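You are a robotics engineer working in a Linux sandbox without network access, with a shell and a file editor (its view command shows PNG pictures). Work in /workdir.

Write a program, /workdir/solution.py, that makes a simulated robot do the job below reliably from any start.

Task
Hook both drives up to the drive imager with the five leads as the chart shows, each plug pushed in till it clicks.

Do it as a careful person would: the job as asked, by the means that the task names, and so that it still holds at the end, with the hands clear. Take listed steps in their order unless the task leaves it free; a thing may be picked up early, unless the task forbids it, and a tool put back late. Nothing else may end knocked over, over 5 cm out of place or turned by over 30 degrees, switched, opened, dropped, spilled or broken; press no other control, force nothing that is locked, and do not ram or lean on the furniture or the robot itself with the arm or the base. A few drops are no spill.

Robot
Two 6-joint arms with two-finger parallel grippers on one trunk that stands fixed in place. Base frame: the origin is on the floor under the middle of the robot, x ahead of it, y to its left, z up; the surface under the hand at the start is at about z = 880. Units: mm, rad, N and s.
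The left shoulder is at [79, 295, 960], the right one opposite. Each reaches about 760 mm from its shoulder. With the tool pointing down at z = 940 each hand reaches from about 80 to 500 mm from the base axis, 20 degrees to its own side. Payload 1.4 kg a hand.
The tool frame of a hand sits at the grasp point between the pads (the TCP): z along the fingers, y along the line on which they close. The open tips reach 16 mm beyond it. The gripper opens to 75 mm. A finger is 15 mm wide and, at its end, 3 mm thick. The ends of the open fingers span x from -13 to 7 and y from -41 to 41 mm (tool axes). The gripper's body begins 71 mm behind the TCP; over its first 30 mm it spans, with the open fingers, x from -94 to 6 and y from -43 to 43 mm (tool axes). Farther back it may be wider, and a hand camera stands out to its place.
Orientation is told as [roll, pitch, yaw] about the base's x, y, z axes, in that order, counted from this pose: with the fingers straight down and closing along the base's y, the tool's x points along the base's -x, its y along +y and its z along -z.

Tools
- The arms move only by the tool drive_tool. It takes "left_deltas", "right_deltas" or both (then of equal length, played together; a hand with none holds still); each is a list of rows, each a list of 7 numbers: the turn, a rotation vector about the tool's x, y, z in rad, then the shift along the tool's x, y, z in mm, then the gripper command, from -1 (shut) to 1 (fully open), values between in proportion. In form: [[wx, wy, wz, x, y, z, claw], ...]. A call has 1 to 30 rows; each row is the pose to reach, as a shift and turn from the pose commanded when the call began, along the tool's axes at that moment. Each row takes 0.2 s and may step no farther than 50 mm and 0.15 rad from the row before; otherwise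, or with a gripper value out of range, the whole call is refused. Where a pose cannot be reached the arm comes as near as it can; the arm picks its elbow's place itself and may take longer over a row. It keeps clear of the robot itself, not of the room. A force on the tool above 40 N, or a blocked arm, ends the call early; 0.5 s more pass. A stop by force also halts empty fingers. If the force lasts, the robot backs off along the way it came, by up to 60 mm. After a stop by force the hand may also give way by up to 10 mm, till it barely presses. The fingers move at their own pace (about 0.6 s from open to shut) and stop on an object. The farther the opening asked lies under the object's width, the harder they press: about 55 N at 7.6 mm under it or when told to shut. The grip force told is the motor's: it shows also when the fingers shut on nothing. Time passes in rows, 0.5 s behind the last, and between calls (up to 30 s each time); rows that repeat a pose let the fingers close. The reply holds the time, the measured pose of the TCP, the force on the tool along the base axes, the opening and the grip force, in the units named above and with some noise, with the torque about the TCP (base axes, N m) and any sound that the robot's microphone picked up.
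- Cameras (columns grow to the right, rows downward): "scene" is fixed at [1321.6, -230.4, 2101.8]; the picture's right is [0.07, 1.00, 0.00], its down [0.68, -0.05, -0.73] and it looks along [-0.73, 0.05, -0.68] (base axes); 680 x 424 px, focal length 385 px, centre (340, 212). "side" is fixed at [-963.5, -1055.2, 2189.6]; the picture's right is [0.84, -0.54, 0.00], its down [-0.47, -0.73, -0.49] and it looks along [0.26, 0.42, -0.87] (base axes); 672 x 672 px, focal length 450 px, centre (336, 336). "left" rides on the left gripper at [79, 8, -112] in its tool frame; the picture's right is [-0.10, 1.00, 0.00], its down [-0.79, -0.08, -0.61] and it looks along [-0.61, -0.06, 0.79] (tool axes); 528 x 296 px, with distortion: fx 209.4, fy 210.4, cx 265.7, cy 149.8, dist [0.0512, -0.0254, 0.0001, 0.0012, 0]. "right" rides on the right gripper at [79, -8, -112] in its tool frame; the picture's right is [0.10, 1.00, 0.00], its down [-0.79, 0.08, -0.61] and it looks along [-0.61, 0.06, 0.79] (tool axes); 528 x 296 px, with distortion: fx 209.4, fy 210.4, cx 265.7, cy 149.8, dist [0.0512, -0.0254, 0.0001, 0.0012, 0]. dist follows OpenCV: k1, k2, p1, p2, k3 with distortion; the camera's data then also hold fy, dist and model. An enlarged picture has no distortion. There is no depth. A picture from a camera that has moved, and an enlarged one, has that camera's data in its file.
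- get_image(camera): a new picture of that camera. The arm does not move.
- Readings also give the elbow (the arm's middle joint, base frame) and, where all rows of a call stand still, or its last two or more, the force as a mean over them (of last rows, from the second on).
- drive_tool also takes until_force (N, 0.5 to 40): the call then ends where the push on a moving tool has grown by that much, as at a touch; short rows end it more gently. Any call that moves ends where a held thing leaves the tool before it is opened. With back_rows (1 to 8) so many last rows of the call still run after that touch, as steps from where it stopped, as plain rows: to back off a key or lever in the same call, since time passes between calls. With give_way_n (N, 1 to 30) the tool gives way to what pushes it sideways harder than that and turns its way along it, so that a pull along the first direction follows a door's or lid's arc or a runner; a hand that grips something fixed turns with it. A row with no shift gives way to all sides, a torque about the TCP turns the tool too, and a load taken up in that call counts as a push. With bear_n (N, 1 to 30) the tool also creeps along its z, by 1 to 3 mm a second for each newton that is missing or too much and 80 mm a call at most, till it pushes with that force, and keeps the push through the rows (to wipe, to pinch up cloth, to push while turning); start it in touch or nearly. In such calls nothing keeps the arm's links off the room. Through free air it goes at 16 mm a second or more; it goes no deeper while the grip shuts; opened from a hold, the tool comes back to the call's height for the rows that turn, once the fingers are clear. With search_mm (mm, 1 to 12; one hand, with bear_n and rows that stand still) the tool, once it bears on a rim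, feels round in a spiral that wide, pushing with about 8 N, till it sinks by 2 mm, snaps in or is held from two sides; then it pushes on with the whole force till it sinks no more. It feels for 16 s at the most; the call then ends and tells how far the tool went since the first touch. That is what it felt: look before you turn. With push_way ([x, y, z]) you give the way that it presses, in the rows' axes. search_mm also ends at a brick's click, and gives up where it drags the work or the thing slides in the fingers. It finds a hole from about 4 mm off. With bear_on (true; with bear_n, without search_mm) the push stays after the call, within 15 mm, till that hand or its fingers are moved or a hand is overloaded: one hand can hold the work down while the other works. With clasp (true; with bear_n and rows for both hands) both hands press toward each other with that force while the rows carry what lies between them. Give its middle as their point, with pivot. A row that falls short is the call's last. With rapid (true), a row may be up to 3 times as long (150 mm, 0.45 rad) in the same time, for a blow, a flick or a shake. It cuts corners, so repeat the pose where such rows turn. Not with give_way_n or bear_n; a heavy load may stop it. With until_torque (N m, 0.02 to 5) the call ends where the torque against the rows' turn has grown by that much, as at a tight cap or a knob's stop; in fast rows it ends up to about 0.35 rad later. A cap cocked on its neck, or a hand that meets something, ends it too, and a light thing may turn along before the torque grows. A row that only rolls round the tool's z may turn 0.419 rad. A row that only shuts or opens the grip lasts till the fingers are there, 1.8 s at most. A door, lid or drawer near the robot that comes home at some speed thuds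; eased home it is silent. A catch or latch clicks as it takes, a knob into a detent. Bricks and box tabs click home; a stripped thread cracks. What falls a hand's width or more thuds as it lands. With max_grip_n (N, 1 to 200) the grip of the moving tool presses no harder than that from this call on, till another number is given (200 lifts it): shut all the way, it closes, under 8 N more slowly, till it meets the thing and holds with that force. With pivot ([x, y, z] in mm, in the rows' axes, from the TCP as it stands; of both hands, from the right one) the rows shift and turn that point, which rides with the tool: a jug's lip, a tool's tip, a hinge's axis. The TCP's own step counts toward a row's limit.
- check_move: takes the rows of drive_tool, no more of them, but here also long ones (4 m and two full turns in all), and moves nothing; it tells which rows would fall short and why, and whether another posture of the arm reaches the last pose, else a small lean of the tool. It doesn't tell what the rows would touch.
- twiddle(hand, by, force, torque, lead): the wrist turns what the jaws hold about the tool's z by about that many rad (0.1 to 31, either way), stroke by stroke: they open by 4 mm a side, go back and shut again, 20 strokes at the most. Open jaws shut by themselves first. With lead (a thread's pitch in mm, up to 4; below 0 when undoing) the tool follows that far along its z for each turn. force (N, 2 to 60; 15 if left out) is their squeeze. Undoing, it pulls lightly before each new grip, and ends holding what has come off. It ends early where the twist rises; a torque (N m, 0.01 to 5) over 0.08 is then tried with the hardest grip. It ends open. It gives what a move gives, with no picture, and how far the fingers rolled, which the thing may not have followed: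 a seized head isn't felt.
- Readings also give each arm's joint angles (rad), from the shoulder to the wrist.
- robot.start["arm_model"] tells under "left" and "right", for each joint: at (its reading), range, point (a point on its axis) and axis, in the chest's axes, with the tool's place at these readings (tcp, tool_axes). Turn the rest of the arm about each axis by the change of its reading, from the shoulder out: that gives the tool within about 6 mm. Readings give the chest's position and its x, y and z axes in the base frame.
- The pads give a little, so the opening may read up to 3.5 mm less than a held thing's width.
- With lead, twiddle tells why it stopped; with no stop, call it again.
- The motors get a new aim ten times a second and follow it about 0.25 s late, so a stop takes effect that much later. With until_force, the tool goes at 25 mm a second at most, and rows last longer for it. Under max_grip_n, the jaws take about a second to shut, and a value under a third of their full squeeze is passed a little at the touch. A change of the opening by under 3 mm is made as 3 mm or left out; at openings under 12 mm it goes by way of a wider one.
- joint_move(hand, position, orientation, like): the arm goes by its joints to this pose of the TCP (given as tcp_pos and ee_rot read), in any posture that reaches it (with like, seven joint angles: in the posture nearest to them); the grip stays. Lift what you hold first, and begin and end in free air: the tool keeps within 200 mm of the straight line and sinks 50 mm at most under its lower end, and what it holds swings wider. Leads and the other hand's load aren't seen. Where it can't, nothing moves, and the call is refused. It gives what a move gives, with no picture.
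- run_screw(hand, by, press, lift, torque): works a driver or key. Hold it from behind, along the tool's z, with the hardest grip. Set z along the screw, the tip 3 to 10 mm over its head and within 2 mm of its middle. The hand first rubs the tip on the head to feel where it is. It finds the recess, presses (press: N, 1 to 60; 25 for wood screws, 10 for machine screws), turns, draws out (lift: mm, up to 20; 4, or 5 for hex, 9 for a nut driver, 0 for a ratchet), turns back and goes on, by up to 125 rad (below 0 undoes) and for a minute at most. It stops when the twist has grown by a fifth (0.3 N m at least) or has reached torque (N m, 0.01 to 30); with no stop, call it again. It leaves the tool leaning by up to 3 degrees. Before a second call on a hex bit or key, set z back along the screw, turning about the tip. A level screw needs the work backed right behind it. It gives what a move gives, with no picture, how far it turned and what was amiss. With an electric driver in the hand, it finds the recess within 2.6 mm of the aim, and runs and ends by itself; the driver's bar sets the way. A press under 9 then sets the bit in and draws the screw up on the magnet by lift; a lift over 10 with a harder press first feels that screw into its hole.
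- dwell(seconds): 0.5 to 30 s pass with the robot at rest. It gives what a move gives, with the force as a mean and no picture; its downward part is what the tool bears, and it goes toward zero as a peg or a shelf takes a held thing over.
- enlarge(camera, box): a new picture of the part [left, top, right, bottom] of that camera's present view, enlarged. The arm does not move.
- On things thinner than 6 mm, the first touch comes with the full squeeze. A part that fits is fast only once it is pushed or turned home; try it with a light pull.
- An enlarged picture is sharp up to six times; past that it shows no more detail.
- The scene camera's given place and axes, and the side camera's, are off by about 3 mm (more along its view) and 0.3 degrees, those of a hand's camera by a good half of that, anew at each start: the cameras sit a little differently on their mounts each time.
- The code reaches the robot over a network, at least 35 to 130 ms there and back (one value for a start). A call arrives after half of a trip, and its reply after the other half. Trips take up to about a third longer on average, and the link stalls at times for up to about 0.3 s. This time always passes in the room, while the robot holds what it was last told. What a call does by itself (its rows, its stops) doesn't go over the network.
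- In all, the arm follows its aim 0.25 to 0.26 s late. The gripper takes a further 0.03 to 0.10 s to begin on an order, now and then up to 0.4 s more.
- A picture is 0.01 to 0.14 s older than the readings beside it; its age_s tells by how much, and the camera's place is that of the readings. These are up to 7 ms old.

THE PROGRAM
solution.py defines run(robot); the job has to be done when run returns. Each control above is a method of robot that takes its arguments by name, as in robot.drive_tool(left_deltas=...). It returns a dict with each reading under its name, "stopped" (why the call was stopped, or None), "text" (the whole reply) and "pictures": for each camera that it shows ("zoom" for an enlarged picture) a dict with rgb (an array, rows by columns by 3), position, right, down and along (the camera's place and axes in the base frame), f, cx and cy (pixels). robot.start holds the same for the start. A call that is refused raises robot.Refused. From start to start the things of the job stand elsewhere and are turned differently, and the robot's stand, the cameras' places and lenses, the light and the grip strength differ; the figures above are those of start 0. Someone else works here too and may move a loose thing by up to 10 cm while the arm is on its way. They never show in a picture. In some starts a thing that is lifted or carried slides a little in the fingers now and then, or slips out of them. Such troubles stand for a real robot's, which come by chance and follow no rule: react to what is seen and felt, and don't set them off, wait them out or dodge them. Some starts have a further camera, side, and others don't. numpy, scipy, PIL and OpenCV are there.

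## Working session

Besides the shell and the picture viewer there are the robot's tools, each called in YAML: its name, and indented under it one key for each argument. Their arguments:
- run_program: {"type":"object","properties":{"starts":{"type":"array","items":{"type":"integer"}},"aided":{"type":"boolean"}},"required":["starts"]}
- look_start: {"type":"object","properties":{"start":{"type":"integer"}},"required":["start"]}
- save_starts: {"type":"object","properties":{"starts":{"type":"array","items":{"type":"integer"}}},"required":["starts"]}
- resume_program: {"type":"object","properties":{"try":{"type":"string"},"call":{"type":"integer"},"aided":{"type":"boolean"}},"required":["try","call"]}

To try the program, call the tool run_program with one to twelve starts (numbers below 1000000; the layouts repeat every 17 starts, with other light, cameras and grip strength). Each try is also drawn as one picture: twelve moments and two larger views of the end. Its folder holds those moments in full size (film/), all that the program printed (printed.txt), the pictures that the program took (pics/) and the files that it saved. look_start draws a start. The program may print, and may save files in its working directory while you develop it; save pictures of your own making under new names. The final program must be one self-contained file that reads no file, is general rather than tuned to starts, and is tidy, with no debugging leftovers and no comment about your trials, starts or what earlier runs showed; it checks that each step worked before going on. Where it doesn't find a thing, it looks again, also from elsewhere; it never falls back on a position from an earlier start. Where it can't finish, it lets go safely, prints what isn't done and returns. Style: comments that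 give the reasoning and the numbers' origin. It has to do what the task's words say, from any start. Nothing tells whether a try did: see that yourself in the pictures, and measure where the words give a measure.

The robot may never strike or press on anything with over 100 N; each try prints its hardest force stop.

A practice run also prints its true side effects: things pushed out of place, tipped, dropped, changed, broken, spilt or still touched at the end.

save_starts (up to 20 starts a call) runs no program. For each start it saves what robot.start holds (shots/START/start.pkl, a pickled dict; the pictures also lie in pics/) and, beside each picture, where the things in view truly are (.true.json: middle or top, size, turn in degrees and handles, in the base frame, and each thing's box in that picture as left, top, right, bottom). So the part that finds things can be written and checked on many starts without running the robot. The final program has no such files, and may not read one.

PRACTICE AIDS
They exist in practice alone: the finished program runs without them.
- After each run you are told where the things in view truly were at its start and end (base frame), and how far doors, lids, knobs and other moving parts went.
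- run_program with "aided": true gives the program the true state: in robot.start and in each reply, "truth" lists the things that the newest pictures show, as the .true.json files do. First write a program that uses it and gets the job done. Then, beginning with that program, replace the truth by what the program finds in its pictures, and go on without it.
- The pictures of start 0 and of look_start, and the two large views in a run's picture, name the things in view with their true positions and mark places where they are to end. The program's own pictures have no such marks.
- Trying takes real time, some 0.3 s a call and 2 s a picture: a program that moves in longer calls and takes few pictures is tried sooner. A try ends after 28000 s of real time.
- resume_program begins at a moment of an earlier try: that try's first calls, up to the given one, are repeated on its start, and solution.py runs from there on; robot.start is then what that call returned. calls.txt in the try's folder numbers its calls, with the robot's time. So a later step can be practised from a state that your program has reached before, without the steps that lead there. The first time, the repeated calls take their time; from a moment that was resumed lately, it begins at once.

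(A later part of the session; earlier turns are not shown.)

```bash
cd /workdir && cat src/e_job.py
```

```text
# ---------------------------------------------------------------- the job

# The chart's five leads, each with its left socket first. A cord that is in stands out as an arch,
# under which no loose plug may slide. So the leads overlap in turn from the middle outward, and
# each one waits on the outer side of those before it.
CHART = [("green", "source serial", "imager source serial"),
         ("red", "source data", "imager source data"),
         ("yellow", "source power", "imager source power"),
         ("yellow", "imager target power", "target power"),
         ("blue", "imager target data", "target data")]
SPAN = 175.0          # a plug that lies farther to the side of its fellow is drawn along by the stiff cord
MOST_SPAN = 390.0     # and that far at most, so that it is drawn a cord's length and no more
TIME_LIMIT = 3600.0   # s, some four times what the job takes: trying on beyond that would only do harm
CARRY_COST = 150.0    # what one more carry counts as in choosing where to lay a lead


class Link:
    """A line of the chart."""

    def __init__(self, colour, *names):
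        self.colour, self.kind, self.names = colour, KIND[colour], names
        self.sockets = [SOCKETS[name] for name in names]
        self.state = dict.fromkeys(self.sockets, "empty")          # or "part way", or "home"
        self.clicked = set()                                       # sockets whose plug was heard to click
        self.middle = np.mean(self.sockets)
        self.zone = self.sockets[1] - 25, self.sockets[0] + 25     # what its cord takes up once it is in
        self.sites = []                                            # where its lead has been laid down
        self.misses = 0                                            # tries in a row that got no plug in

    @property
    def open(self):
        return [y for y in self.sockets if self.state[y] == "empty"]

    @property
    def anchor(self):
        """The socket that has its plug, while the other is open."""
        return next(y for y in self.sockets if y not in self.open)

    def overlap(self, low, high):
        return max(0, min(high, self.zone[1]) - max(low, self.zone[0]))

    def leaves_clear(self, socket, y, others):
        """Whether a plug that lies at y stays clear of these links' cords when its fellow goes into this socket."""
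        ends, half = socket + np.clip(y - socket, -SPAN, SPAN), WIDTH[self.kind] / 2
        return not any(other.overlap(ends - half, ends + half) for other in others)


class Job:
    def __init__(self, robot):
        self.arms = [Arm(robot, "left"), Arm(robot, "right")]
        self.links = [Link(*line) for line in CHART]
        self.plan, self.loose = None, []
        self.avoid = []                 # places where a grip on a cord, or putting a plug down, has been tried

    def seated(self, but=None):
        """The corners of the plugs that are in their sockets."""
        return [plug_solid(seat_of(y), link.kind, 1.5)
                for link in self.links for y in link.sockets if y not in link.open and y != but]

    def arm_for(self, y):
        return self.arms[0 if y > 0 else 1]

    def use(self, arm):
        """Park every arm but this one."""
        for other in self.arms:
            if other is not arm:
                other.park()
        return arm

    def look_at(self, *patches):
        for x, y in patches:
            self.use(self.arm_for(y)).look_over(self.plan, x, y)
        colours = {link.colour for link in self.links if link.open}
        self.loose = [lead for colour in sorted(colours) for lead in self.plan.loose(colour)]
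        show(self)  #dbg

    def lead_for(self, link):
        """The loose lead that serves this link: of its colour, and nearer to it than to the other such link."""
        def distance(lead, to):
            if len(to.open) == 1:
                return lead.gap_to((BOOT_X, to.anchor)) + 200 * len(lead.plugs) - 400
            return np.hypot(lead.middle[0], lead.middle[1] - to.middle)

        rivals = [other for other in self.links if other.colour == link.colour and other.open]
        leads = [lead for lead in self.loose if lead.colour == link.colour]
        if len(leads) < len(rivals):
            leads = [lead for lead in leads if min(rivals, key=lambda to: distance(lead, to)) is link]
        return min(leads, key=lambda lead: distance(lead, link), default=None)

    def survey(self, link):
        """Look till the link's lead is found: in front of the devices, then beside and behind them."""
        side = np.sign(link.middle)
        self.plan = Plan(self.seated())
        for count, patches in enumerate([
                [(-130, -200 * side), (-130, 200 * side)], [(130, 350 * side)], [(-60, 400 * side), (-130, 30 * side)],
                [(130, -350 * side)], [(-60, -400 * side), (170, 250 * side), (170, -250 * side)]]):
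            self.look_at(*patches)
            lead = self.lead_for(link)
            if lead and (count >= 2 or len(lead.plugs) == 2 and len(lead.cords[0]) * STRIDE > 200):
                return lead
        return None

    def survey_loose_end(self, link):
        """Look for a lead's second plug; if none shows, go by the cord that leaves its first."""
        self.plan = Plan(self.seated())
        for patches in ([(-130, link.middle)], [(-130, link.anchor - 170), (-130, link.anchor + 170)]):
            self.look_at(*patches)
            lead = self.lead_for(link)
            if lead and np.hypot(*lead.middle - (BOOT_X, link.anchor)) < CORD_LENGTH + 30:
                return lead
        self.plan = Plan(self.seated())
        self.look_at((-130, link.anchor))
        return self.plan.trailing(link.colour, seat_of(link.anchor))

    def uppermost(self, lead):
        """The loose lead that lies on this one, or on that in turn; this one if none does."""
        for _ in range(2):
            lead = next((other for other in self.loose if other is not lead and self.plan.lies_on(other, lead)), lead)
        return lead

    def link_for(self, lead, serving):
        if lead is self.lead_for(serving):
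            return serving
        links = [link for link in self.links if link.colour == lead.colour and link.open]
        return min(links, key=lambda link: (link is serving, abs(link.middle - lead.middle[1])))

    def sites(self, lead, serving, waiting):
        """The places along the bench's front for this lead, the best first: each with how bad it is,
        and the loose leads that lie there. waiting holds the leads that wait for this one to be
        moved, each with the place that it is meant for."""
        link = self.link_for(lead, serving)
        before = [other for other in self.links if other is not link and (
            other is serving or len(other.open) < 2 or self.links.index(other) < self.links.index(link))]
        sites = []
        for y in np.arange(UPSTAND_Y + 110, 430, 6):
            spans = [way * (y - socket) + LAID_HALF for socket, way in zip(link.sockets, (-1, 1))
                     if way * (y - socket) > 0 and link.leaves_clear(socket, y + way * LAID_HALF, before)]
            span = min(spans, default=np.inf)
            cost = 0.1 * abs(y - link.middle) + (0.3 * max(0, span - SPAN) if span < MOST_SPAN - 15 else 2 * CARRY_COST)
            cost += 8 * sum(other.overlap(y - LAID_HALF - 20, y + LAID_HALF + 20) for other in before)
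            cost += 8 * sum(max(0, 2 * LAID_HALF + 50 - abs(y - place)) for _, place in waiting)
            cost += 40 * sum(abs(y - place) < 10 for place in link.sites)
            strands = [(x, y + side * LAID_HALF) for x in range(-230, -20, 15) for side in (-1, -0.3, 0.3, 1)]
            gaps = {other: other.gap_to(strands).min() for other in self.loose if other is not lead}
            there = [other for other, gap in gaps.items() if gap < 18]
            cost += sum(min(0.4 * max(0, 36 - gap) ** 2, CARRY_COST) for gap in gaps.values())
            if not any(other in there for other, _ in waiting):
                sites.append((cost, y, there))
        return sorted(sites, key=lambda site: site[0])

    def move_lead(self, lead, serving, waiting=()):
        """Carry a lead toward its sockets, or out of the way of the link that is being served; if its
        best place is taken, carry the lead that lies there instead. False if nothing can be carried."""
        sites, options = self.sites(lead, serving, waiting), []
        for grip in [grip for arm in self.arms for grip in cord_grips(arm, lead, self.plan, self.avoid)]:
            chosen = []
            for cost, y, there in sites:
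                if len(chosen) < 4 and all(abs(y - other) > 50 for other in chosen):
                    path = grip.lay_path(y)
                    if all(grip.arm.slack(T) > -0.02 and lean_of(T) < 0.75 for T in path):
                        chosen.append(y)
                        options.append((cost + grip.cost + 40 * lean_of(path[1]), grip, y, there))
        barred = set()
        for cost, grip, y, there in sorted(options, key=lambda option: option[0]):
            if grip in barred or barred.intersection(there):
                continue
            if there:
                log(" site", y, "for", lead.colour, "taken by", there[0].colour, round(cost))  #dbg
                if self.move_lead(there[0], serving, (*waiting, (lead, y))):
                    return True
                barred.add(there[0])
            elif not self.use(grip.arm).free_of_itself(shift(z=130) @ grip.tool, grip.tool):
                barred.add(grip)
            elif grip.arm.free_of_itself(*grip.lay_path(y)):
                log("CARRY", lead.colour, lead.middle, "by", grip.arm.side, "at", grip.point, "longer", grip.longer, "lean", round(lean_of(grip.tool), 2), "to", y, "cost", round(grip.cost), round(cost))  #dbg
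                if carry(lead, grip, y, self.plan):
                    self.link_for(lead, serving).sites.append(y)
                else:
                    log("  CARRY FAILED")  #dbg
                    self.avoid.append(grip.point)
                return True
        log("NO CARRY", lead.colour, lead.middle, len(options))  #dbg
        return False

    def shift_loose_end(self, link, lead):
        """Move a lead's loose end by its cord: low along the bench if another cord may run over the
        plug, else through the air to the open side. False if the cord can't be taken."""
        home, heights = link.anchor, self.plan.heights()
        covered = lead.plugs and not self.has_room(link, lead.plugs[0], self.plan.clearance(lead))
        options = []
        for grip in [grip for arm in self.arms for grip in cord_grips(arm, lead, self.plan, self.avoid, along=60)]:
            path = grip.draw_path()
            if np.linalg.norm(path[0][:2, 3] - grip.tool[:2, 3]) > 20:
                options.append((grip.cost + (0 if covered else 400), grip, path))
            for bend in () if covered else (2.2, -2.2, 1.8, -1.8):
                clear = link.leaves_clear(home, home + SPAN * np.sign(bend), self.arches(link))
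                cost = 200 * (not clear) + 40 * abs(bend + wrap(grip.way)) + 100 * (2.2 - abs(bend))
                options.append((grip.cost + cost, grip, grip.swing_path(home, bend)))
        for _, grip, path in sorted(options, key=lambda option: option[0]):
            if (all(grip.arm.slack(T) > -0.02 and keeps_clear(heights, T, 30) for T in path)
                    and self.use(grip.arm).free_of_itself(shift(z=130) @ grip.tool, grip.tool, *path)):
                log("DRAW" if len(path) == 1 else "SWING", lead.colour, grip.arm.side, grip.point, grip.along, pstr(path[-1]))  #dbg
                draw(lead, grip, path, self.plan)
                self.avoid.append(grip.point)
                return True
        log("NO DRAW", len(options))  #dbg
        return False

    def way_in(self, link, plug, y, heights):
        """An arm and a tilt with which this plug can go straight into the socket at y, if any. Only
        in the bench's front half may the robot's own body be in the way."""
        arms = sorted(self.arms, key=lambda arm: arm is not self.arm_for(y + plug[1, 3]))
        for arm, tilt in itertools.product(arms, TILTS) if lies_flat(plug) else ():
            tool = plug_grip(plug, tilt)
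            if (can_take(arm, tool, WIDTH[link.kind], heights) and arm.slack(plug_grip(seat_of(y), tilt)) > 0.05
                    and (plug[0, 3] > -125 or self.use(arm).free_of_itself(shift(z=100) @ tool, tool))):
                return arm, tilt
        return None

    def arches(self, link):
        """The other links that have a plug in."""
        return [other for other in self.links if other is not link and len(other.open) < 2]

    def has_room(self, link, plug, clearance):
        """Whether no other cord runs over this plug or where the fingers go."""
        half = WIDTH[link.kind] / 2
        return read_plan(clearance, apply(plug, block((-18, -8, 2), (-half - 3, 0, half + 3), (0,)))).min() > 4

    def first_plug(self, link, lead):
        """Which plug of a loose lead can go straight into which socket, if any, and by which arm and tilt."""
        heights = self.plan.heights()
        plugs = sorted(lead.plugs, key=lambda plug: -plug[1, 3])
        if len(plugs) < 2 or not all(lies_flat(plug) and abs(heading(plug)) < 0.9 for plug in plugs):
            return None
        clearance, options = self.plan.clearance(lead), []
        for first, other, y, way in ((*plugs, link.open[0], -1), (*plugs[::-1], link.open[1], 1)):
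            # The plug that stays must end neither under the first one nor among other cords.
            span = way * (other[1, 3] - y)
            if (32 < span < MOST_SPAN and other[0, 3] < -30 and self.has_room(link, first, clearance)
                    and link.leaves_clear(y, other[1, 3], self.arches(link))):
                way_in = self.way_in(link, first, y, heights)
                if way_in:
                    cost = span + 100 * (way_in[0] is not self.arm_for(link.middle))
                    options.append((cost + CARRY_COST * len(self.in_the_way(link, lead, y)), first, y, *way_in))
        return min(options, key=lambda option: option[0])[1:] if options else None

    def any_plug(self, link, lead):
        """The like for a lead that has one plug in, or can't be laid anew: any plug that can go into
        the open socket nearest to it."""
        for plug in lead.plugs:
            y = min(link.open, key=lambda y: abs(y - plug[1, 3]))
            way_in = self.way_in(link, plug, y, self.plan.heights())
            if way_in:
                return plug, y, *way_in
        return None

    def in_the_way(self, link, lead, y):
        """The other loose leads that lie before this link's sockets, or between its lead and the one at y."""
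        ys = [*link.zone, y, *(plug[1, 3] for plug in lead.plugs)]
        return [other for other in self.loose if other is not lead and other.lies_in((-170, 0), (min(ys), max(ys)))]

    def move_plug(self, link, lead, places):
        """Put a lead's one loose plug down at the first of these places that is free and in reach."""
        plug, heights, clearance = lead.plugs[0], self.plan.heights(), self.plan.clearance(lead)
        width = across(plug, link.kind)
        grips = [(arm, tilt, reverse) for reverse in (False, True) for tilt in (0.3, 0.55, 0.0) for arm in self.arms
                 if can_take(arm, plug_grip(plug, tilt, reverse), width, heights)]
        for place in places:
            room = read_plan(clearance, apply(place, [(-20, 0, 0), (0, 0, 0), (20, 0, 0)])).min()
            if room < WIDTH[link.kind] / 2 + 14 or place[1, 3] < UPSTAND_Y + 90:
                continue
            for (arm, *grip), roll in itertools.product(grips, (0,) if width != THICKNESS else (1, -1)):
                # A plug on its side is rolled by 55 degrees, past where it topples, and let go 14 mm up.
                tool = shift(z=14 * abs(roll)) @ place @ pose(turn("x", 0.96 * roll)) @ inv(place) @ plug_grip(place, *grip)
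                if not can_take(arm, tool, width, heights):
                    continue
                if not self.use(arm).free_of_itself(shift(z=100) @ plug_grip(plug, *grip), plug_grip(plug, *grip)):
                    grips = [other for other in grips if other != (arm, *grip)]
                elif arm.free_of_itself(shift(z=70) @ tool, tool):
                    log("PLACE", link.colour, pstr(plug), "to", pstr(place), arm.side, grip, roll)  #dbg
                    link.misses += 1
                    if take_plug(arm, link.colour, plug, self.plan, *grip) is not None:
                        set_down(arm, width, tool)
                        self.avoid.append(place[:2, 3])
                    return True
            if not grips:
                break
        log("NO PLACE", pstr(plug), len(grips))  #dbg
        return False

    def place_plug(self, link, lead):
        """Put a lead's second plug where, and as, it can be taken for its socket."""
        plug, heights, home, places = lead.plugs[0], self.plan.heights(), link.anchor, []
        for x, aside, yaw, side in itertools.product(range(-190, -55, 20), range(60, 200, 18), (0.1, 0.5, 0.9, 1.3), (1, -1)):
            place = lying(x, home + side * aside, side * yaw, link.kind)
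            if np.hypot(x - BOOT_X, aside) < SPAN + 35 and (x < -165 or link.leaves_clear(home, place[1, 3], self.arches(link))):
                # It stays best where its cord would leave it: 105 mm out, a span aside, turned outward.
                strain = 0.5 * abs(x + 105) + abs(aside - SPAN) + 60 * abs(yaw - 0.9)
                tried = sum(np.linalg.norm(place[:2, 3] - spot) < 25 for spot in self.avoid)
                places.append((strain + 0.3 * np.linalg.norm((place - plug)[:2, 3]) + 60 * tried, place))
        places.sort(key=lambda place: place[0])
        return self.move_plug(link, lead, (place for _, place in places if self.way_in(link, place, link.open[0], heights)))

    def haul_in(self, link, lead):
        """Draw a lead that hangs over the front edge onto the bench by its other plug. That takes
        more than its length, so the way is aslant, toward the bench's middle if it can be."""
        y = lead.middle[1]
        return self.move_plug(link, lead, [lying(x, y + side * aside, side, link.kind) for side in np.copysign(1, [-y, y])
                                           for aside in (350, 380, 320, 290) for x in (-70, -100)])

    def plug_in(self, link, plug, y, arm, tilt):
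        """Take this plug and push it into the socket at y; if it doesn't go in, put it back."""
        log("PLUG", link.colour, pstr(plug), "to", y, arm.side, "tilt", tilt)  #dbg
        link.misses += 1
        held = take_plug(self.use(arm), link.colour, plug, self.plan, tilt)
        if held is None:
            return
        taken, insertion = arm.tool(), Insertion(arm, link.colour, held, y, self.seated())
        if insertion.run():
            log("  PUSH OK")  #dbg
            link.state[y], link.misses = "home", 0
            link.clicked.add(y)
            let_go(arm, WIDTH[link.kind])
        elif insertion.stuck:
            log("  PUSH FAILED True")  #dbg
            # Let go, it straightens itself in the socket.
            link.state[y] = "part way"
            let_go(arm, WIDTH[link.kind])
            self.make_sure(link, y)
        else:
            log("  PUSH FAILED False")  #dbg
            set_down(arm, WIDTH[link.kind], taken)

    def stands_out(self, link, y):
        """How far the plug in this socket stands out of its seat: inf if none is there, None if the
        socket can't be made out. Unless it is plainly home, it is seen from two places."""
        seen, hidden = [], self.seated() + [plug_solid(seat_of(y), link.kind, 3)]
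        for back in (75, 115, 50):
            view = view_of_sockets(self.use(self.arm_for(y)), y, hidden, back)
            if view:
                seen.append(in_socket(view, link.colour, y))
                if seen[0] < HOME / 2 or len(seen) == 2:
                    break
        return np.mean([out for out in seen if out < np.inf] or seen) if seen else None

    def make_sure(self, link, y):
        """See whether the plug is home in this socket, and push it on if it may be only part way in."""
        for pushes in range(3):
            out = self.stands_out(link, y)
            if out is None:
                return
            limit = HOME_IF_CLICKED if pushes and y in link.clicked else HOME
            link.state[y] = "home" if out < limit else "part way" if out < np.inf else "empty"
            if out > HOME_IF_CLICKED:
                link.clicked.discard(y)
            if link.state[y] != "part way" or pushes == 2:
                return
            log("AGAIN", link.colour, y, out)  #dbg
            if push_again(self.arm_for(y), link.colour, y, out, self.seated(but=y)):
                link.clicked.add(y)

    def first_end(self, link, stubborn):
        """One step toward getting a lead's first plug in. False if there is nothing to try."""
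        lead = self.survey(link)
        if lead is None:
            return False
        step = self.first_plug(link, lead)
        in_the_way = self.in_the_way(link, lead, step[1]) if step else []
        for other in [self.uppermost(lead)] * (self.uppermost(lead) is not lead) + [lead] * (stubborn or not step) + in_the_way:
            if self.move_lead(self.uppermost(other), link):
                return True
        if len(lead.plugs) == 1 and lead.middle[0] < -150 and self.haul_in(link, lead):
            return True
        step = step or self.any_plug(link, lead)
        if step:
            self.plug_in(link, *step)
        return bool(step)

    def second_end(self, link, stubborn):
        """One step toward getting a lead's second plug in. False if there is nothing to try."""
        lead = self.survey_loose_end(link)
        if lead is None:
            return False
        if not lead.plugs:
            return self.shift_loose_end(link, lead)
        covered = not self.has_room(link, lead.plugs[0], self.plan.clearance(lead))
        if (stubborn or covered) and self.shift_loose_end(link, lead):
            return True
        step = self.any_plug(link, lead)
        if step:
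            self.plug_in(link, *step)
            return True
        return self.place_plug(link, lead) or self.shift_loose_end(link, lead)

    def attempt(self, step, *arguments):
        """A step that breaks off on an error puts down what it holds and counts as one to try again."""
        try:
            return step(*arguments)
        except Exception as error:
            log("ERROR", traceback.format_exc())  #dbg
            print(f"Had to break off {step.__name__}: {error!r}")
            for arm in self.arms:
                if arm.opening == 0:
                    here = arm.tool()
                    set_down(arm, WIDTH["power"], pose(here[:3, :3], (-90, here[1, 3], 20)))
            return True

    def orient(self):
        for arm in self.arms:
            if not arm.oriented:
                self.use(arm).find_devices()

    def connect(self, link):
        """Work on a link till both its plugs are in. Every step begins with a fresh look, so what has
        slipped or been moved is simply found again. A plug that fails twice is laid down anew."""
        for _ in range(16):
            if not link.open or max(arm.reply["clock"] for arm in self.arms) > TIME_LIMIT:
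                return
            stubborn, link.misses = link.misses >= 2, link.misses if link.misses < 2 else 0
            if not self.attempt(self.first_end if len(link.open) == 2 else self.second_end, link, stubborn):
                return

    def undone(self):
        return [(link, name, link.state[y]) for link in self.links for name, y in zip(link.names, link.sockets)
                if link.state[y] != "home"]

    def do(self):
        """Connect all links and then see that every plug is still home; go over it up to twice more."""
        for _ in range(3):
            self.attempt(self.orient)
            if all(arm.oriented for arm in self.arms):
                for link in self.links:
                    log("=====", link.names)  #dbg
                    self.connect(link)
                for y, link in sorted((y, link) for link in self.links for y in link.sockets):
                    self.attempt(self.make_sure, link, y)
            if not self.undone():
                return


def run(robot):
    robot = Rec(robot)  #dbg
    job = Job(robot)
    job.use(None)
    job.do()
    job.use(None)
    log("RESULT", job.undone())  #dbg
    for link, name, state in job.undone():
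        print(f"Not done: the {link.colour} lead is {'not' if state == 'empty' else 'only part way'} in the {name} socket.")
    if not job.undone():
        print("All ten plugs are home.")
```

```bash
cd /workdir && cat src/a_geom.py src/b_view.py
```

```text
import itertools

import cv2
import numpy as np
from scipy import ndimage
from scipy.spatial.transform import Rotation

# ---------------------------------------------------------------- poses (4 x 4, mm)


def pose(rot=np.eye(3), pos=(0, 0, 0)):
    T = np.eye(4)
    T[:3, :3], T[:3, 3] = rot, pos
    return T


def turn(axes, angles):
    return Rotation.from_euler(axes, angles).as_matrix()


def shift(x=0, y=0, z=0):
    return pose(pos=(x, y, z))


def twist(v):
    """The pose that a rotation vector and a shift (6 numbers) stand for."""
    return pose(Rotation.from_rotvec(v[:3]).as_matrix(), v[3:])


def untwist(T):
    return np.r_[Rotation.from_matrix(T[:3, :3]).as_rotvec(), T[:3, 3]]


def inv(T):
    return pose(T[:3, :3].T, -T[:3, :3].T @ T[:3, 3])


def apply(T, points):
    return np.asarray(points, float) @ T[:3, :3].T + T[:3, 3]


def heading(T):
    return np.arctan2(T[1, 0], T[0, 0])


def wrap(angle):
    return (angle + np.pi) % (2 * np.pi) - np.pi


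DOWN = np.diag([-1.0, 1.0, -1.0])  # the tool's axes with the fingers straight down


def tool_pose(pos, yaw, tilt):
    """Fingers closing level, leaning forward by tilt, the hand facing yaw."""
    return pose(turn("ZY", [yaw, -tilt]) @ DOWN, pos)


# ---------------------------------------------------------------- the arm's geometry

# Link lengths from the joint axes in robot.start["arm_model"].
SHOULDER_OUT, UPPER_ARM, FOREARM, WRIST_LINK = 20.0, 264.0, 252.3, 74.0
FOREARM_CRANK = 0.24                     # the elbow reads this with the arm straight
WRIST_IN_TOOL = np.array([-44.1, 0.0, -166.3])
# The joints' ranges with a little to spare (the first is kept to the front); the straight arm
# is 516 mm long.
JOINT_LOW = np.array([-1.3, -1.48, 0.1, -1.48, 0.1, -2.0])
JOINT_HIGH = np.array([1.45, 2.0, 2.99, 1.48, 3.04, 2.0])
MOST_STRETCH = 505.0


def arm_root(sign):
    return np.array([60.0, 300.0 * sign, 960.0])


def arm_frames(sign, q):
    """The tool's pose, and a point and the direction of each joint's axis (base frame)."""
    swing = turn("z", -sign * q[0])
    points = [arm_root(sign), arm_root(sign) + swing[:, 0] * SHOULDER_OUT]
    angles = q[1], q[1] + q[2] - FOREARM_CRANK, q[1] + q[2] + q[3]
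    for length, angle in zip((UPPER_ARM, FOREARM, WRIST_LINK), angles):
        points.append(points[-1] + swing @ [length * np.sin(angle), 0, length * np.cos(angle)])
    pitched = swing @ turn("y", angles[2] - np.pi)
    rot = pitched @ turn("XZ", [sign * (q[4] - np.pi / 2), sign * q[5]]) @ DOWN
    axes = [(0, 0, -sign)] + [swing[:, 1]] * 3 + [sign * pitched[:, 0], -sign * rot[:, 2]]
    return pose(rot, points[-1] - rot @ WRIST_IN_TOOL), np.array(points + points[-1:]), np.array(axes)


def forward(sign, q):
    return arm_frames(sign, q)[0]


def inverse(sign, T):
    """The joint angles for a tool pose, and how far the arm is stretched for it (mm)."""
    wrist = apply(T, WRIST_IN_TOOL) - arm_root(sign)
    swing = np.arctan2(wrist[1], wrist[0])
    pitch, lean, roll = Rotation.from_matrix(turn("z", -swing) @ T[:3, :3] @ DOWN).as_euler("YXZ")
    out = np.hypot(*wrist[:2]) - SHOULDER_OUT + WRIST_LINK * np.sin(pitch)
    up = wrist[2] + WRIST_LINK * np.cos(pitch)
    stretch = np.hypot(out, up)
    bend = np.arccos(np.clip((stretch**2 - UPPER_ARM**2 - FOREARM**2) / (2 * UPPER_ARM * FOREARM), -1, 1))
    lift = np.arctan2(out, up) - np.arctan2(FOREARM * np.sin(bend), UPPER_ARM + FOREARM * np.cos(bend))
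    elbow = bend + FOREARM_CRANK
    return np.array([-sign * swing, lift, elbow, np.pi + pitch - lift - elbow,
                     np.pi / 2 + sign * lean, sign * roll]), stretch


def jacobian(sign, q, point):
    """Turn (rad) and shift (mm) of a point that rides on the tool, for each joint's turn."""
    _, points, axes = arm_frames(sign, q)
    return np.c_[axes, np.cross(axes, point - points)].T


# ---------------------------------------------------------------- pictures and edge fitting


class View:
    """An enlarged (hence undistorted) picture and the pose of its camera."""

    def __init__(self, picture, camera, mat=None):
        self.rgb = picture["rgb"].astype(np.float32)
        self.f, self.centre = picture["f"], np.array([picture["cx"], picture["cy"]])
        self.size = np.array(self.rgb.shape[1::-1])
        self.camera = camera
        self.soft = cv2.GaussianBlur(self.rgb, (0, 0), 0.7)
        self.mat = mat_hue(self.soft) if mat is None else mat
        self.maps = colour_maps(self.soft, self.mat)

    def pixels(self, in_camera):
        return self.centre + self.f * in_camera[..., :2] / np.maximum(in_camera[..., 2:], 1.0)

    def project(self, points):
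        return self.pixels(apply(inv(self.camera), points))

    def on_level(self, uv, z):
        """Where these pixels' rays meet the level z; nowhere (nan) if they don't."""
        rays = np.append((uv - self.centre) / self.f, np.ones(uv.shape[:-1] + (1,)), axis=-1)
        rays = rays @ self.camera[:3, :3].T
        depth = (z - self.camera[2, 3]) / np.where(rays[..., 2:] < -0.05, rays[..., 2:], np.nan)
        return self.camera[:3, 3] + rays * depth

    def covered_by(self, solids):
        """A mask of the pixels that these convex solids (their corners) fill."""
        mask = np.zeros(self.size[::-1], np.uint8)
        for corners in solids:
            points = apply(inv(self.camera), corners)
            if points[:, 2].max() > 1:
                uv = np.clip(self.pixels(points), -9999, 9999).astype(np.int32)
                cv2.fillConvexPoly(mask, cv2.convexHull(uv), 1)
        return mask.astype(np.float32)

    def inside(self, uv, margin=3):
        return np.all((uv > margin) & (uv < self.size - margin), axis=-1)


def camera_pose(picture):
    axes = np.array([picture["right"], picture["down"], picture["along"]]).T
    return pose(Rotation.from_matrix(axes).as_matrix(), picture["position"])


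def sample(image, uv):
    """Bilinear look-up; a pixel's middle lies at a half."""
    grid = (uv.reshape(len(uv), -1, 2) - 0.5).astype(np.float32)
    values = cv2.remap(image, grid, None, cv2.INTER_LINEAR, borderMode=cv2.BORDER_REPLICATE)
    return values.reshape(uv.shape[:-1] + image.shape[2:])


def rises(image, uv, normal, reach, span=0.5):
    """The image's rise over twice span pixels, every half pixel along each point's normal."""
    steps = np.arange(-np.ceil(reach), np.ceil(reach) + 0.1, 0.5)[:, None]
    ahead, behind = (sample(image, uv[:, None] + normal[:, None] * (steps + d)) for d in (span, -span))
    return ahead - behind


def nearest_peaks(rise):
    """Where each row of rises peaks (pixels from its middle), the near peak preferred, and how high."""
    steps = (np.arange(rise.shape[1]) - rise.shape[1] // 2) / 2
    k = np.clip((rise * np.exp(-0.5 * (steps / steps[-1]) ** 2)).argmax(1), 1, len(steps) - 2)
    a, b, c = (rise[np.arange(len(k)), k + i] for i in (-1, 0, 1))
    return steps[k] + 0.5 * np.clip(0.5 * (a - c) / np.minimum(a - 2 * b + c, -1e-6), -1, 1), b


def normal_flow(view, points, normal):
    """Pixels moved along the normal for a small twist of points given in the camera's frame."""
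    depth = points[:, 2:]
    grad = view.f / depth * np.c_[normal, -(normal * points[:, :2]).sum(1) / depth[:, 0]]
    return np.c_[np.cross(points, grad), grad]


# ---------------------------------------------------------------- the devices

# The bench frame has its origin on the bench under the middle of the imager's front, x into
# the devices, y to the left, z up. The sizes below were measured by fitting edges in many
# hand-camera pictures at once.
SOCKET_Z, IMAGER_TOP, DRIVE_TOP, DRIVE_Y = 37.5, 55.9, 52.8, 215.0
HOLE = {"power": (20.4, 4.7), "data": (11.7, 4.2), "serial": (8.7, 7.2)}
SOCKETS = {
    "source power": DRIVE_Y + 34, "source data": DRIVE_Y - 5, "source serial": DRIVE_Y - 38,
    "imager source power": 90, "imager source data": 43, "imager source serial": 3,
    "imager target power": -45, "imager target data": -92,
    "target power": -DRIVE_Y + 30, "target data": -DRIVE_Y - 14}
# The SOURCE and TARGET labels on top: colour, middle, depth and width.
LABELS = [("red", (34.4, 46.6, IMAGER_TOP), 19.0, 128.6), ("blue", (34.4, -67.3, IMAGER_TOP), 19.0, 87.2),
          ("red", (36.6, DRIVE_Y, DRIVE_TOP), 25.7, 80.0), ("blue", (36.6, -DRIVE_Y, DRIVE_TOP), 25.7, 80.0)]


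def block(x, y, z):
    """The corners of a box with these three ranges."""
    return np.array([(a, b, c) for a in x for b in y for c in z], float)


# The imager, and the drives with their straps.
DEVICES = [block((0, 90), (-120, 120), (0, IMAGER_TOP))] + [
    solid + (0, y, 0) for y in (DRIVE_Y, -DRIVE_Y)
    for solid in (block((0, 147), (-51, 51), (0, DRIVE_TOP)), block((58, 77), (-58, 58), (0, 58)))]


def labels_in(view):
    """Where the row of labels lies in the view's frame: x, y, yaw, and how well it matches (to 1)."""
    cell, corner = 4.0, np.array([150.0, -700.0])
    x, y = np.meshgrid(corner[0] + cell * np.arange(200), corner[1] + cell * np.arange(350), indexing="ij")
    uv = view.project(np.dstack([x, y, np.full(x.shape, IMAGER_TOP)]))
    plans = {c: cv2.GaussianBlur(sample(view.maps[c], uv) * view.inside(uv), (0, 0), 1.2) for c in ("red", "blue")}
    best = (0, 0, 0, -np.inf)
    for yaw in np.arange(-0.5, 0.51, 0.025):
        score = np.zeros(x.shape)
        for colour, middle, depth, width in LABELS:
            for along in np.arange(-width / 2 + 6, width / 2, 12):
                for across, weight in ((0, 1), (-depth, -1)):
                    step = turn("z", yaw) @ np.add(middle, (across, along, 0)) / cell
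                    score += weight / 32 * np.roll(plans[colour], -np.round(step[:2]).astype(int), (0, 1))
        k = score.argmax()
        best = max(best, (x.flat[k], y.flat[k], yaw, score.flat[k]), key=lambda found: found[3])
    return best


def device_edges():
    """Points on the devices' sharp edges, the edges' directions and the way to the lighter side."""
    rows = []

    def line(a, b, lighter):
        a, b = np.array(a, float), np.array(b, float)
        length = np.linalg.norm(b - a)
        for t in np.linspace(1.2, length - 1.2, max(3, int(length / 3))):
            rows.append([*(a + (b - a) * t / length), *((b - a) / length), *lighter])

    def dark_patch(middle, u, v):
        middle, u, v = (np.array(w, float) for w in (middle, u, v))
        for along, across in ((u, v), (u, -v), (v, u), (v, -u)):
            line(middle + across - along, middle + across + along, across / np.linalg.norm(across))

    for name, y in SOCKETS.items():
        width, height = HOLE[name.split()[-1]]
        dark_patch((0, y, SOCKET_Z), (0, width / 2, 0), (0, 0, height / 2))
    for _, middle, depth, width in LABELS:
        dark_patch(middle, (depth / 2, 0, 0), (0, width / 2, 0))
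    dark_patch((70.3, -73.3, IMAGER_TOP), (12.7, 0, 0), (0, 35.3, 0))    # display
    line((0, -112, 3.8), (0, 112, 3.8), (0, 0, 1))                       # foot of the white case
    for y in (DRIVE_Y, -DRIVE_Y):
        for z, lighter in ((28.6, 1), (46.9, -1), (DRIVE_TOP, 1)):       # socket plate, lid
            line((0, y - 47, z), (0, y + 47, z), (0, 0, lighter))
        for side in (1, -1):
            line((0, y + 49 * side, 30), (0, y + 49 * side, 46), (0, -side, 0))
    return np.split(np.array(rows), 3, axis=1)


EDGE_AT, EDGE_ALONG, EDGE_LIGHTER = device_edges()


def device_edges_in(view, camera, hidden, margin=3):
    """The device edges that a camera at this pose shows: points in its frame, pixels, normals."""
    to_camera = inv(camera)
    points = apply(to_camera, EDGE_AT)
    uv = view.pixels(points)
    along, lighter = (view.pixels(apply(to_camera, EDGE_AT + 0.1 * d)) - uv
                      for d in (EDGE_ALONG, EDGE_LIGHTER))
    normal = along[:, ::-1] * [1, -1] / (np.linalg.norm(along, axis=1, keepdims=True) + 1e-9)
    normal *= np.sign((normal * lighter).sum(1, keepdims=True))
    facing = np.where(EDGE_AT[:, 0] > 0, camera[2, 3] - EDGE_AT[:, 2], -camera[0, 3])
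    keep = (points[:, 2] > 30) & view.inside(uv, margin) & (facing > 0.2 * np.linalg.norm(points, axis=1))
    if margin > 0:
        keep &= sample(hidden, uv) < 0.5
    return points[keep], uv[keep], normal[keep]


def fit_devices(view, spread, hidden, least):
    """Refine view.camera on the devices' edges. spread is the covariance of its error (a twist in
    its own frame). Gives the camera's pose, what the edges tell of it (an information matrix) and
    the share of the edges that were found; None if fewer edge points than least are in view."""
    light = cv2.GaussianBlur(view.rgb.min(2), (0, 0), 0.8)
    light = np.sqrt(light) * 16   # evens out the contrast between the white case and the dark drives
    stiffness = np.linalg.inv(spread)
    points, uv, normal = device_edges_in(view, view.camera, hidden)
    if len(uv) < least:
        return None
    # The expected error is mostly a shift of the picture, so that is searched first.
    flows = [normal_flow(view, points, np.tile(e, (len(uv), 1))) for e in np.eye(2)]
    span = 3 + 3 * np.sqrt(max(np.median(np.einsum("ni,ij,nj->n", J, spread, J)) for J in flows))
    step = max(1.0, span / 25)
    grad_v, grad_u = np.gradient(cv2.GaussianBlur(light, (0, 0), step))
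    grad_u, grad_v = grad_u * (1 - hidden), grad_v * (1 - hidden)
    shifts = np.stack(np.meshgrid(*[np.arange(-span, span + 0.1, step)] * 2), -1).reshape(-1, 2)
    roll_range = 2.5 * np.sqrt(spread[2, 2])
    best = (-np.inf,)
    for roll in np.linspace(-roll_range, roll_range, 1 + 2 * int(roll_range / 0.02)) if roll_range > 0.02 else [0]:
        rolled = view.pixels(points @ turn("z", roll).T)
        u, v = np.clip(rolled[:, None] + shifts, 0, view.size - 1).astype(int).transpose(2, 0, 1)
        rise = grad_u[v, u] * normal[:, :1] + grad_v[v, u] * normal[:, 1:]
        score = np.clip(rise * step, -10, 10).sum(0)
        if score.max() > best[0]:
            best = score.max(), rolled + shifts[score.argmax()] - uv
    J = np.vstack(flows)
    weight = 4.0 / len(J) / step**2
    error = -np.linalg.solve(weight * J.T @ J + stiffness, weight * J.T @ best[1].T.ravel())
    for reach in (4 * step + 2, 2 * step + 3, step + 3, 3, 2.5, 2.5):
        points, uv, normal = device_edges_in(view, view.camera @ twist(error), hidden)
        if len(uv) < least:
            return None
        offset, slope = nearest_peaks(rises(light, uv, normal, reach + 0.5))
        J, change = -normal_flow(view, points, normal), np.zeros(6)
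        for _ in range(4):
            miss = offset - J @ change
            weight = (slope > 5) / (1 + (miss / (reach / 5)) ** 2) ** 2 / (reach / 3) ** 2
            told = J.T @ (J * weight[:, None])
            change = np.linalg.solve(told + stiffness, J.T @ (weight * offset) - stiffness @ error)
        error = untwist(twist(error) @ twist(change))
    return view.camera @ twist(error), told, np.mean((slope > 5) & (np.abs(miss) < 0.7))
```

```bash
cd /workdir && cat src/b2_plug.py src/b3_plan.py
```

```text
# ---------------------------------------------------------------- the plugs

# A plug's frame lies in the middle of its body, x toward its tip, z across its flat faces.
KIND = {"yellow": "power", "red": "data", "blue": "data", "green": "serial"}
WIDTH = {"power": 24.0, "data": 15.0, "serial": 12.0}
TIP = {"power": (19.2, 3.5), "data": (10.5, 3.2), "serial": (7.5, 6.0)}
HALF_BODY, THICKNESS, TIP_LENGTH, BOOT_LENGTH, CHAMFER = 14.0, 11.0, 7.0, 8.0, 1.5
BOOT_RADII, CORD_RADIUS = (4.0, 3.0), 2.0
# The way from the mat's hue to each lead's, and how far along it a pixel is half in.
HUE = {"blue": ((-0.2, 0.98), 0.16), "green": ((-0.6, -0.8), 0.36),
       "red": ((0.99, 0.1), 0.62), "yellow": ((0.1, -0.99), 0.62)}


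def hue_of(rgb):
    """ln(red / green) and ln(blue / green): shade doesn't change them, a colour cast only adds to them."""
    return np.log((rgb[..., ::2] + 6.0) / (rgb[..., 1:2] + 6.0))


def mat_hue(rgb):
    """The hue that this camera gives the blue mat, which fills most of the picture's upper third."""
    hue = hue_of(rgb[:len(rgb) // 3]).reshape(-1, 2)
    middle = np.array([-0.19, 0.10])
    for radius in (0.2, 0.1, 0.05):
        near = np.linalg.norm(hue - middle, axis=1) < radius
        middle = np.median(hue[near], axis=0) if near.any() else middle
    return middle.astype(np.float32)


def colour_maps(rgb, mat):
    """How surely (0 to 1) each pixel has each lead's colour, is black, or shows the mat."""
    hue = hue_of(rgb) - mat
    a, b = hue[..., 0], hue[..., 1]
    sector = {"blue": b > 0.6 * a, "green": (a < 0) & (b < 0.2 * a),
              "red": b > -0.7 * a, "yellow": (a > 0) & (b < -0.9 * a)}
    maps = {colour: np.clip(hue @ np.array(way, np.float32) / half - 0.5, 0, 1) * sector[colour]
            for colour, (way, half) in HUE.items()}
    maps["mat"] = np.clip(2 - np.hypot(a, b) / 0.06, 0, 1)
    bare = maps["mat"] > 0.5
    level = np.median(rgb[bare].max(1)) if bare.mean() > 0.05 else 130.0
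    maps["black"] = np.clip(np.log(level / (rgb.max(2) + 1)) - 0.3, 0, 1).astype(np.float32)
    return maps


def plug_parts(kind):
    """The corners of three convex solids: boot, body and tip."""
    signs = np.array([(x, y, z) for x in (-1, 1) for y in (-1, 1) for z in (-1, 1)])
    half = np.array([HALF_BODY, WIDTH[kind] / 2, THICKNESS / 2])
    body = np.vstack([signs * (half - CHAMFER * (1 - e)) for e in np.eye(3)])
    tip = signs * np.r_[TIP_LENGTH, TIP[kind]] / 2 + [HALF_BODY + TIP_LENGTH / 2, 0, 0]
    boot = np.array([(x, r * np.cos(a), r * np.sin(a)) for a in np.arange(10) * np.pi / 5
                     for x, r in zip((-HALF_BODY, -HALF_BODY - BOOT_LENGTH), BOOT_RADII)])
    return boot, body, tip


PARTS = {kind: plug_parts(kind) for kind in WIDTH}
# The ways in which a plug can rest: its roll and pitch, its height over the lowest that these allow,
# how unsure such a guess is (rad and mm), and a handicap.
RESTS = [(0, 0, 0, (0.1, 0.06, 0.3, 5, 5, 1.5), 0.0),              # flat
         (np.pi / 2, 0, 0, (0.1, 0.3, 0.06, 5, 1.5, 5), 0.08),     # on its side
         (0, 0.42, 0, (0.2, 0.2, 0.3, 4, 5, 3), 0.08),             # on its tip, held up by the cord
         (0, 0, 2.5, (0.35, 0.25, 0.3, 5, 5, 2), 0.12)]            # across a cord


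def plug_outline(view, plug, kind):
    """Points on the plug's visible outlines (its own frame), their pixels, the inward normals
    there, and which of them belong to the coloured body."""
    to_camera = inv(view.camera) @ plug
    eye = inv(to_camera)[:3, 3]
    order = (0, 1, 2) if eye[0] < -HALF_BODY else (2, 1, 0) if eye[0] > HALF_BODY else (1, 0, 2)
    mm = view.f / max(to_camera[2, 3], 1)
    found, nearer = [], []
    for k in order:
        corners = PARTS[kind][k]
        uv = view.pixels(apply(to_camera, corners))
        ring = cv2.convexHull(uv.astype(np.float32), returnPoints=False).ravel()
        side = uv[np.roll(ring, -1)] - uv[ring]
        length = np.linalg.norm(side, axis=1) + 1e-9
        inward = side[:, ::-1] * [-1, 1] / length[:, None]
        ends = np.cumsum(length)
        run = np.arange(0.5 * mm, ends[-1], mm)
        i = np.searchsorted(ends, run)
        share = ((ends[i] - run) / length[i])[:, None]
        points = corners[ring][i] * share + corners[np.roll(ring, -1)][i] * (1 - share)
        pixels = view.pixels(apply(to_camera, points))
        keep = points[:, 0] > -HALF_BODY - BOOT_LENGTH + 0.5       # the cord leaves there
        for start, normal in nearer:
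            keep &= ((pixels[:, None] - start) * normal).sum(2).min(1) < -0.5 * mm
        nearer.append((uv[ring], inward))
        found.append(np.c_[points, pixels, inward[i], np.full(len(i), k == 1)][keep])
    points, pixels, inward, coloured = np.split(np.vstack(found), [3, 5, 7], axis=1)
    return points, pixels, inward, coloured[:, 0] > 0


def fit_plug(view, colour, plug, spread, reach_mm=3.0):
    """Refine a plug's pose on its outlines. spread is the covariance of the guess's error (a twist
    in its own frame). Gives the pose and the share of the outline that was found."""
    stiffness, error = np.linalg.inv(spread), np.zeros(6)
    mm = view.f / max(apply(inv(view.camera), plug[:3, 3])[2], 1)
    noise = max(0.5, 0.15 * mm)
    for reach in np.maximum(mm * np.geomspace(reach_mm, 0.6, 6), 2.0):
        now = plug @ twist(error)
        points, uv, inward, coloured = plug_outline(view, now, KIND[colour])
        # The maps tell which edge is the plug's, the picture itself tells exactly where it is.
        gate = np.where(coloured[:, None], *(rises(view.maps[c], uv, inward, reach, 2) for c in (colour, "black")))
        contrast = np.linalg.norm(rises(view.soft, uv, inward, reach), axis=2)
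        offset, rise = nearest_peaks(np.clip(2 * gate - 0.2, 0, 1) * np.sqrt(contrast))
        usable = view.inside(uv) & (rise > 0.8)
        to_camera = inv(view.camera) @ now
        grad = normal_flow(view, apply(to_camera, points), inward)[:, 3:] @ to_camera[:3, :3]
        J, change = np.c_[np.cross(points, grad), grad], np.zeros(6)
        for scale in np.array([2.0, 1.4, 1.0, 1.0]) * max(reach / 4, noise):
            miss = offset - J @ change
            weight = usable / (1 + (miss / scale) ** 2) ** 2 / scale**2 / 3
            change = np.linalg.solve(J.T @ (J * weight[:, None]) + stiffness,
                                     J.T @ (weight * offset) - stiffness @ error)
        error = untwist(twist(error) @ twist(change))
    return plug @ twist(error), np.mean(usable & (np.abs(miss) < 2.2 * noise))


def lying(x, y, yaw, kind, roll=0.0, pitch=0.0):
    """The pose of a plug that rests on the bench."""
    rot = turn("ZYX", [yaw, pitch, roll])
    return pose(rot, (x, y, -(np.vstack(PARTS[kind]) @ rot[2]).min()))


def cord_leaves(view, colour, plug):
    """How much more of the lead's colour lies behind the boot than ahead of the tip (-1 to 1)."""
    def most(x):
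        across = [[(x * (HALF_BODY + 8 + d), y, -1) for y in np.linspace(-d, d, 7) / 2] for d in (3, 5, 8, 11)]
        return sample(view.maps[colour], view.project(apply(plug, across))).max(1).mean()
    return most(-1) - most(1)


def plug_at(view, colour, near, yaws=np.arange(24) * np.pi / 12):
    """The plug of this colour that lies within 11 mm of a point: its pose and how well it fits."""
    kind, mm = KIND[colour], view.f / apply(inv(view.camera), near)[2]
    maps = [cv2.GaussianBlur(view.maps[c], (0, 0), 0.8 * mm) for c in (colour, "black")]
    shifts = np.stack(np.meshgrid(*[np.arange(-11, 11.3, 1.6)] * 2), -1).reshape(-1, 2) * mm

    def best_shifted(plug):
        _, uv, inward, coloured = plug_outline(view, plug, kind)
        inner, outer = (np.where(coloured[:, None], *(sample(m, (uv + d * mm * inward)[:, None] + shifts) for m in maps))
                        for d in (1.5, -1.5))
        score = (inner - outer).mean(0)
        middle = view.on_level(view.project(plug[:3, 3]) + shifts[score.argmax()], plug[2, 3])
        plug = pose(plug[:3, :3], middle if np.isfinite(middle).all() else plug[:3, 3])
        return score.max() + 0.2 * cord_leaves(view, colour, plug), plug

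    best = (None, 0.0)
    for roll, pitch, raised, spread, handicap in RESTS:
        if best[1] + handicap < 1:
            guesses = [shift(z=raised) @ lying(*near[:2], yaw, kind, roll, pitch) for yaw in yaws]
            _, guess = max(map(best_shifted, guesses), key=lambda found: found[0])
            plug, share = fit_plug(view, colour, guess, np.diag(np.square(spread)), 4)
            if share - handicap > best[1]:
                best = plug, share
    return best


# ---------------------------------------------------------------- what lies on the bench

CELL = 1.5
GRID = np.dstack(np.meshgrid(np.arange(-310, 290, CELL), np.arange(-520, 560, CELL), indexing="ij"))
COARSEST = 3.0                           # mm a pixel at which a cord can still be seen
CORD_LENGTH, STRIDE = 300.0, 6.0         # from boot to boot, and the step in which it is traced
UPSTAND_Y = -470.0                       # the board that stands 40 mm beyond the mat's right edge


def cells_in(x, y):
    """A mask of the plan's cells within these two ranges."""
    return (GRID[..., 0] > x[0]) & (GRID[..., 0] < x[1]) & (GRID[..., 1] > y[0]) & (GRID[..., 1] < y[1])


def read_plan(plan, points):
    cells = (np.asarray(points)[..., :2] - GRID[0, 0]) / CELL
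    return ndimage.map_coordinates(plan, np.moveaxis(cells, -1, 0), order=1, mode="nearest")


def disc(radius):
    return cv2.getStructuringElement(cv2.MORPH_ELLIPSE, (2 * round(radius / CELL) + 1,) * 2)


def distance_to(mask):
    return ndimage.distance_transform_edt(~mask) * CELL if mask.any() else np.full(mask.shape, 999.0)


class Loose:
    """A lead that isn't in at both ends: the plugs that are seen on the bench, and its cord as traced
    from each. Where no plug is seen, this much cord is unseen before the trace begins."""

    def __init__(self, colour, plugs, cords, unseen=0.0):
        self.colour, self.plugs, self.cords, self.unseen = colour, plugs, cords, unseen
        bodies = [apply(plug, [(x, y * WIDTH[KIND[colour]] / 2, 0) for x in (-14, 0, 18) for y in (-1, 0, 1)])
                  for plug in plugs]
        self.points = np.vstack([*cords, *(body[:, :2] for body in bodies)])
        self.middle = np.mean([plug[:2, 3] for plug in plugs] or [cords[0][0]], axis=0)

    def gap_to(self, points):
        return np.linalg.norm(np.asarray(points)[..., None, :2] - self.points, axis=-1).min(-1)

    def lies_in(self, x, y):
        return np.any(np.all((self.points > (x[0], y[0])) & (self.points < (x[1], y[1])), axis=1))


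class Plan:
    """The bench from above, put together from the sharpest pictures of each place."""

    def __init__(self, seated):
        self.seated = seated             # the corners of the plugs that are in their sockets
        self.views, self.source = [], np.zeros(GRID.shape[:2], int)
        self.grain = np.full(GRID.shape[:2], COARSEST, np.float32)
        self.maps = {name: np.zeros_like(self.grain) for name in (*HUE, "mat")}

    def add(self, view, hidden):
        hidden = cv2.dilate(np.maximum(hidden, view.covered_by(DEVICES + self.seated)), np.ones((5, 5)))
        for name in self.maps:
            view.maps[name] *= 1 - hidden
        points = apply(inv(view.camera), np.insert(GRID, 2, CORD_RADIUS, axis=2))
        uv = view.pixels(points)
        seen = view.inside(uv) & (points[..., 2] > 20) & (sample(hidden, uv) < 0.5)
        grain = np.sqrt(np.maximum(points[..., 2], 0) ** 3 / view.camera[2, 3]) / view.f
        # A plug is cut off at a picture's border, so another picture is preferred there.
        grain = np.minimum(grain + 1.0 * (distance_to(~seen) < 25), np.maximum(grain, COARSEST - 0.1))
        better = seen & (grain < self.grain)
        self.grain[better], self.source[better] = grain[better], len(self.views)
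        for name, plan in self.maps.items():
            plan[better] = sample(view.maps[name], uv)[better]
        self.views.append(view)
        self.seen = self.grain < COARSEST
        # The mat with the leads on it: 25 mm fill even two plugs side by side; its rim is left out.
        bare = np.uint8((self.maps["mat"] > 0.5) | ~self.seen)
        self.mat = self.seen & (cv2.erode(cv2.dilate(bare, disc(25)), disc(29)) > 0)

    def heights(self):
        """How high what stands on each cell reaches, with some millimetres to spare all round."""
        tall = self.seen & ~self.mat & cells_in((-200, 999), (UPSTAND_Y + 50, 999))
        heights = np.where(tall | (GRID[..., 1] < UPSTAND_Y), 340.0, 0.0).astype(np.float32)
        for corners in DEVICES + self.seated:
            x, y, z = np.sort(corners, axis=0)[[0, -1]].T
            heights = np.maximum(heights, np.float32(z[1] + 9) * cells_in(x, y))
        return cv2.dilate(heights, disc(4))

    def plugs(self, colour):
        """The plugs of this colour that lie on the mat, the best seen first."""
        # Only a plug's body holds a disc of 4.2 mm radius: the cords are 4 mm thick.
        room = distance_to(self.maps[colour] * self.mat < 0.5)
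        found = []
        for _ in range(8):
            cell = np.unravel_index(room.argmax(), room.shape)
            if room[cell] < 4.2:
                break
            near, view = np.linalg.norm(GRID - GRID[cell], axis=2) < 14, self.views[self.source[cell]]
            middle = view.project(np.append(GRID[near & (room > 0.8 * room[cell])].mean(0), CORD_RADIUS))
            plug, share = plug_at(view, colour, view.on_level(middle, THICKNESS / 2))
            room[near] = 0
            if share > 0.55 and all(np.linalg.norm((plug - other)[:3, 3]) > 8 for _, other in found):
                found.append((share, plug))
                room[np.linalg.norm(GRID - plug[:2, 3], axis=2) < 16] = 0
        return [plug for _, plug in sorted(found, key=lambda pair: -pair[0])]

    def follow(self, colour, plug):
        """The cord from this plug's boot on, as far as it can be seen: the best of many paths
        that grow by a stride at a time, keep to its colour and bend little."""
        ridge = np.where(self.mat, np.minimum(cv2.GaussianBlur(self.maps[colour], (0, 0), 0.8), 0.8) - 0.15, -0.03)
        paths = apply(plug, [[(-HALF_BODY - BOOT_LENGTH, 0, 0)]])[..., :2]
        ways, scores, bends = np.array([heading(plug) + np.pi]), np.zeros(1), np.linspace(-0.4, 0.4, 9)
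        best = 0.0, paths[0]
        for _ in range(int(CORD_LENGTH / STRIDE)):
            ways = (ways[:, None] + bends).ravel()
            parent = np.repeat(np.arange(len(paths)), len(bends))
            step = STRIDE * np.c_[np.cos(ways), np.sin(ways)]
            ends = paths[parent, -1] + step
            scores = ((scores[:, None] - 1.5 * bends**2).ravel()
                      + (read_plan(ridge, ends) + read_plan(ridge, ends - step / 2)) / 2)
            order = np.argsort(-scores)
            _, first = np.unique(np.round(np.c_[ends / 2, ways / 0.15])[order], axis=0, return_index=True)
            keep = order[np.sort(first)[:300]]
            paths = np.append(paths[parent[keep]], ends[keep, None], axis=1)
            ways, scores = ways[keep], scores[keep]
            if scores[0] > best[0]:
                best = scores[0], paths[0]
        return best[1]

    def loose(self, colour):
        """The leads of this colour that have a plug on the mat."""
        traced = [(plug, self.follow(colour, plug)) for plug in self.plugs(colour)]
        for k, (plug, cord) in enumerate(traced):
            if len(cord) < 4:        # a boot and a tip look alike where something hides the cord
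                plug = plug @ pose(turn("y" if abs(plug[2, 1]) > 0.7 else "z", np.pi))
                traced[k] = max(traced[k], (plug, self.follow(colour, plug)), key=lambda t: len(t[1]))
        traced.sort(key=lambda t: -len(t[1]))
        # Two plugs are of one lead if the cords traced from them meet, the more so at their boots.
        pairs = []
        for i, k in itertools.combinations(range(len(traced)), 2):
            gaps = np.linalg.norm(traced[i][1][:, None] - traced[k][1], axis=2)
            if gaps.min() < 60:
                pairs.append((gaps.min() + 0.2 * (gaps[0].min() + gaps[:, 0].min()), (i, k)))
        leads, free = [], set(range(len(traced)))
        for group in [pair for _, pair in sorted(pairs)] + [(k,) for k in sorted(free)]:
            if free.issuperset(group):
                free.difference_update(group)
                leads.append(Loose(colour, *zip(*(traced[k] for k in group))))
        return leads

    def trailing(self, colour, plug):
        """The lead that has this plug in a socket, from its cord alone; None if too little of it shows.
        It stands above the bench, so the plan has it displaced and enlarged."""
        view = self.views[0]
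        cord = self.follow(colour, pose(plug[:3, :3], view.on_level(view.project(plug[:3, 3]), CORD_RADIUS)))
        seen = STRIDE * (len(cord) - 1) * (1 - SOCKET_Z / view.camera[2, 3])
        return Loose(colour, [], [cord[::-1]], max(0, CORD_LENGTH - seen)) if seen > CORD_LENGTH / 2 else None

    def clearance(self, but=None):
        """Each cell's distance to the nearest lead, loose or plugged in, but for one."""
        taken = np.zeros(GRID.shape[:2], bool)
        for colour in HUE:
            cells = (self.maps[colour] > 0.3) & self.mat
            if but and colour == but.colour:
                cells[cells] = but.gap_to(GRID[cells]) > 16
            taken |= cells
        for corners in self.seated:
            taken |= cells_in(*np.sort(corners, axis=0)[[0, -1]].T[:2])
        return distance_to(taken)

    def lies_on(self, upper, lower):
        """Whether one lead hides more of another, along that one's middle line, than the other way round."""
        def hides(a, b):
            line = np.vstack([cord[:-1] + np.diff(cord, axis=0) * t for cord in b.cords for t in np.arange(4) / 4])
            line = line[a.gap_to(line) < 8]
            return np.clip(read_plan(self.maps[a.colour] - self.maps[b.colour], line) - 0.2, 0, 1).sum()
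        return hides(upper, lower) > 0.3 + hides(lower, upper)
```

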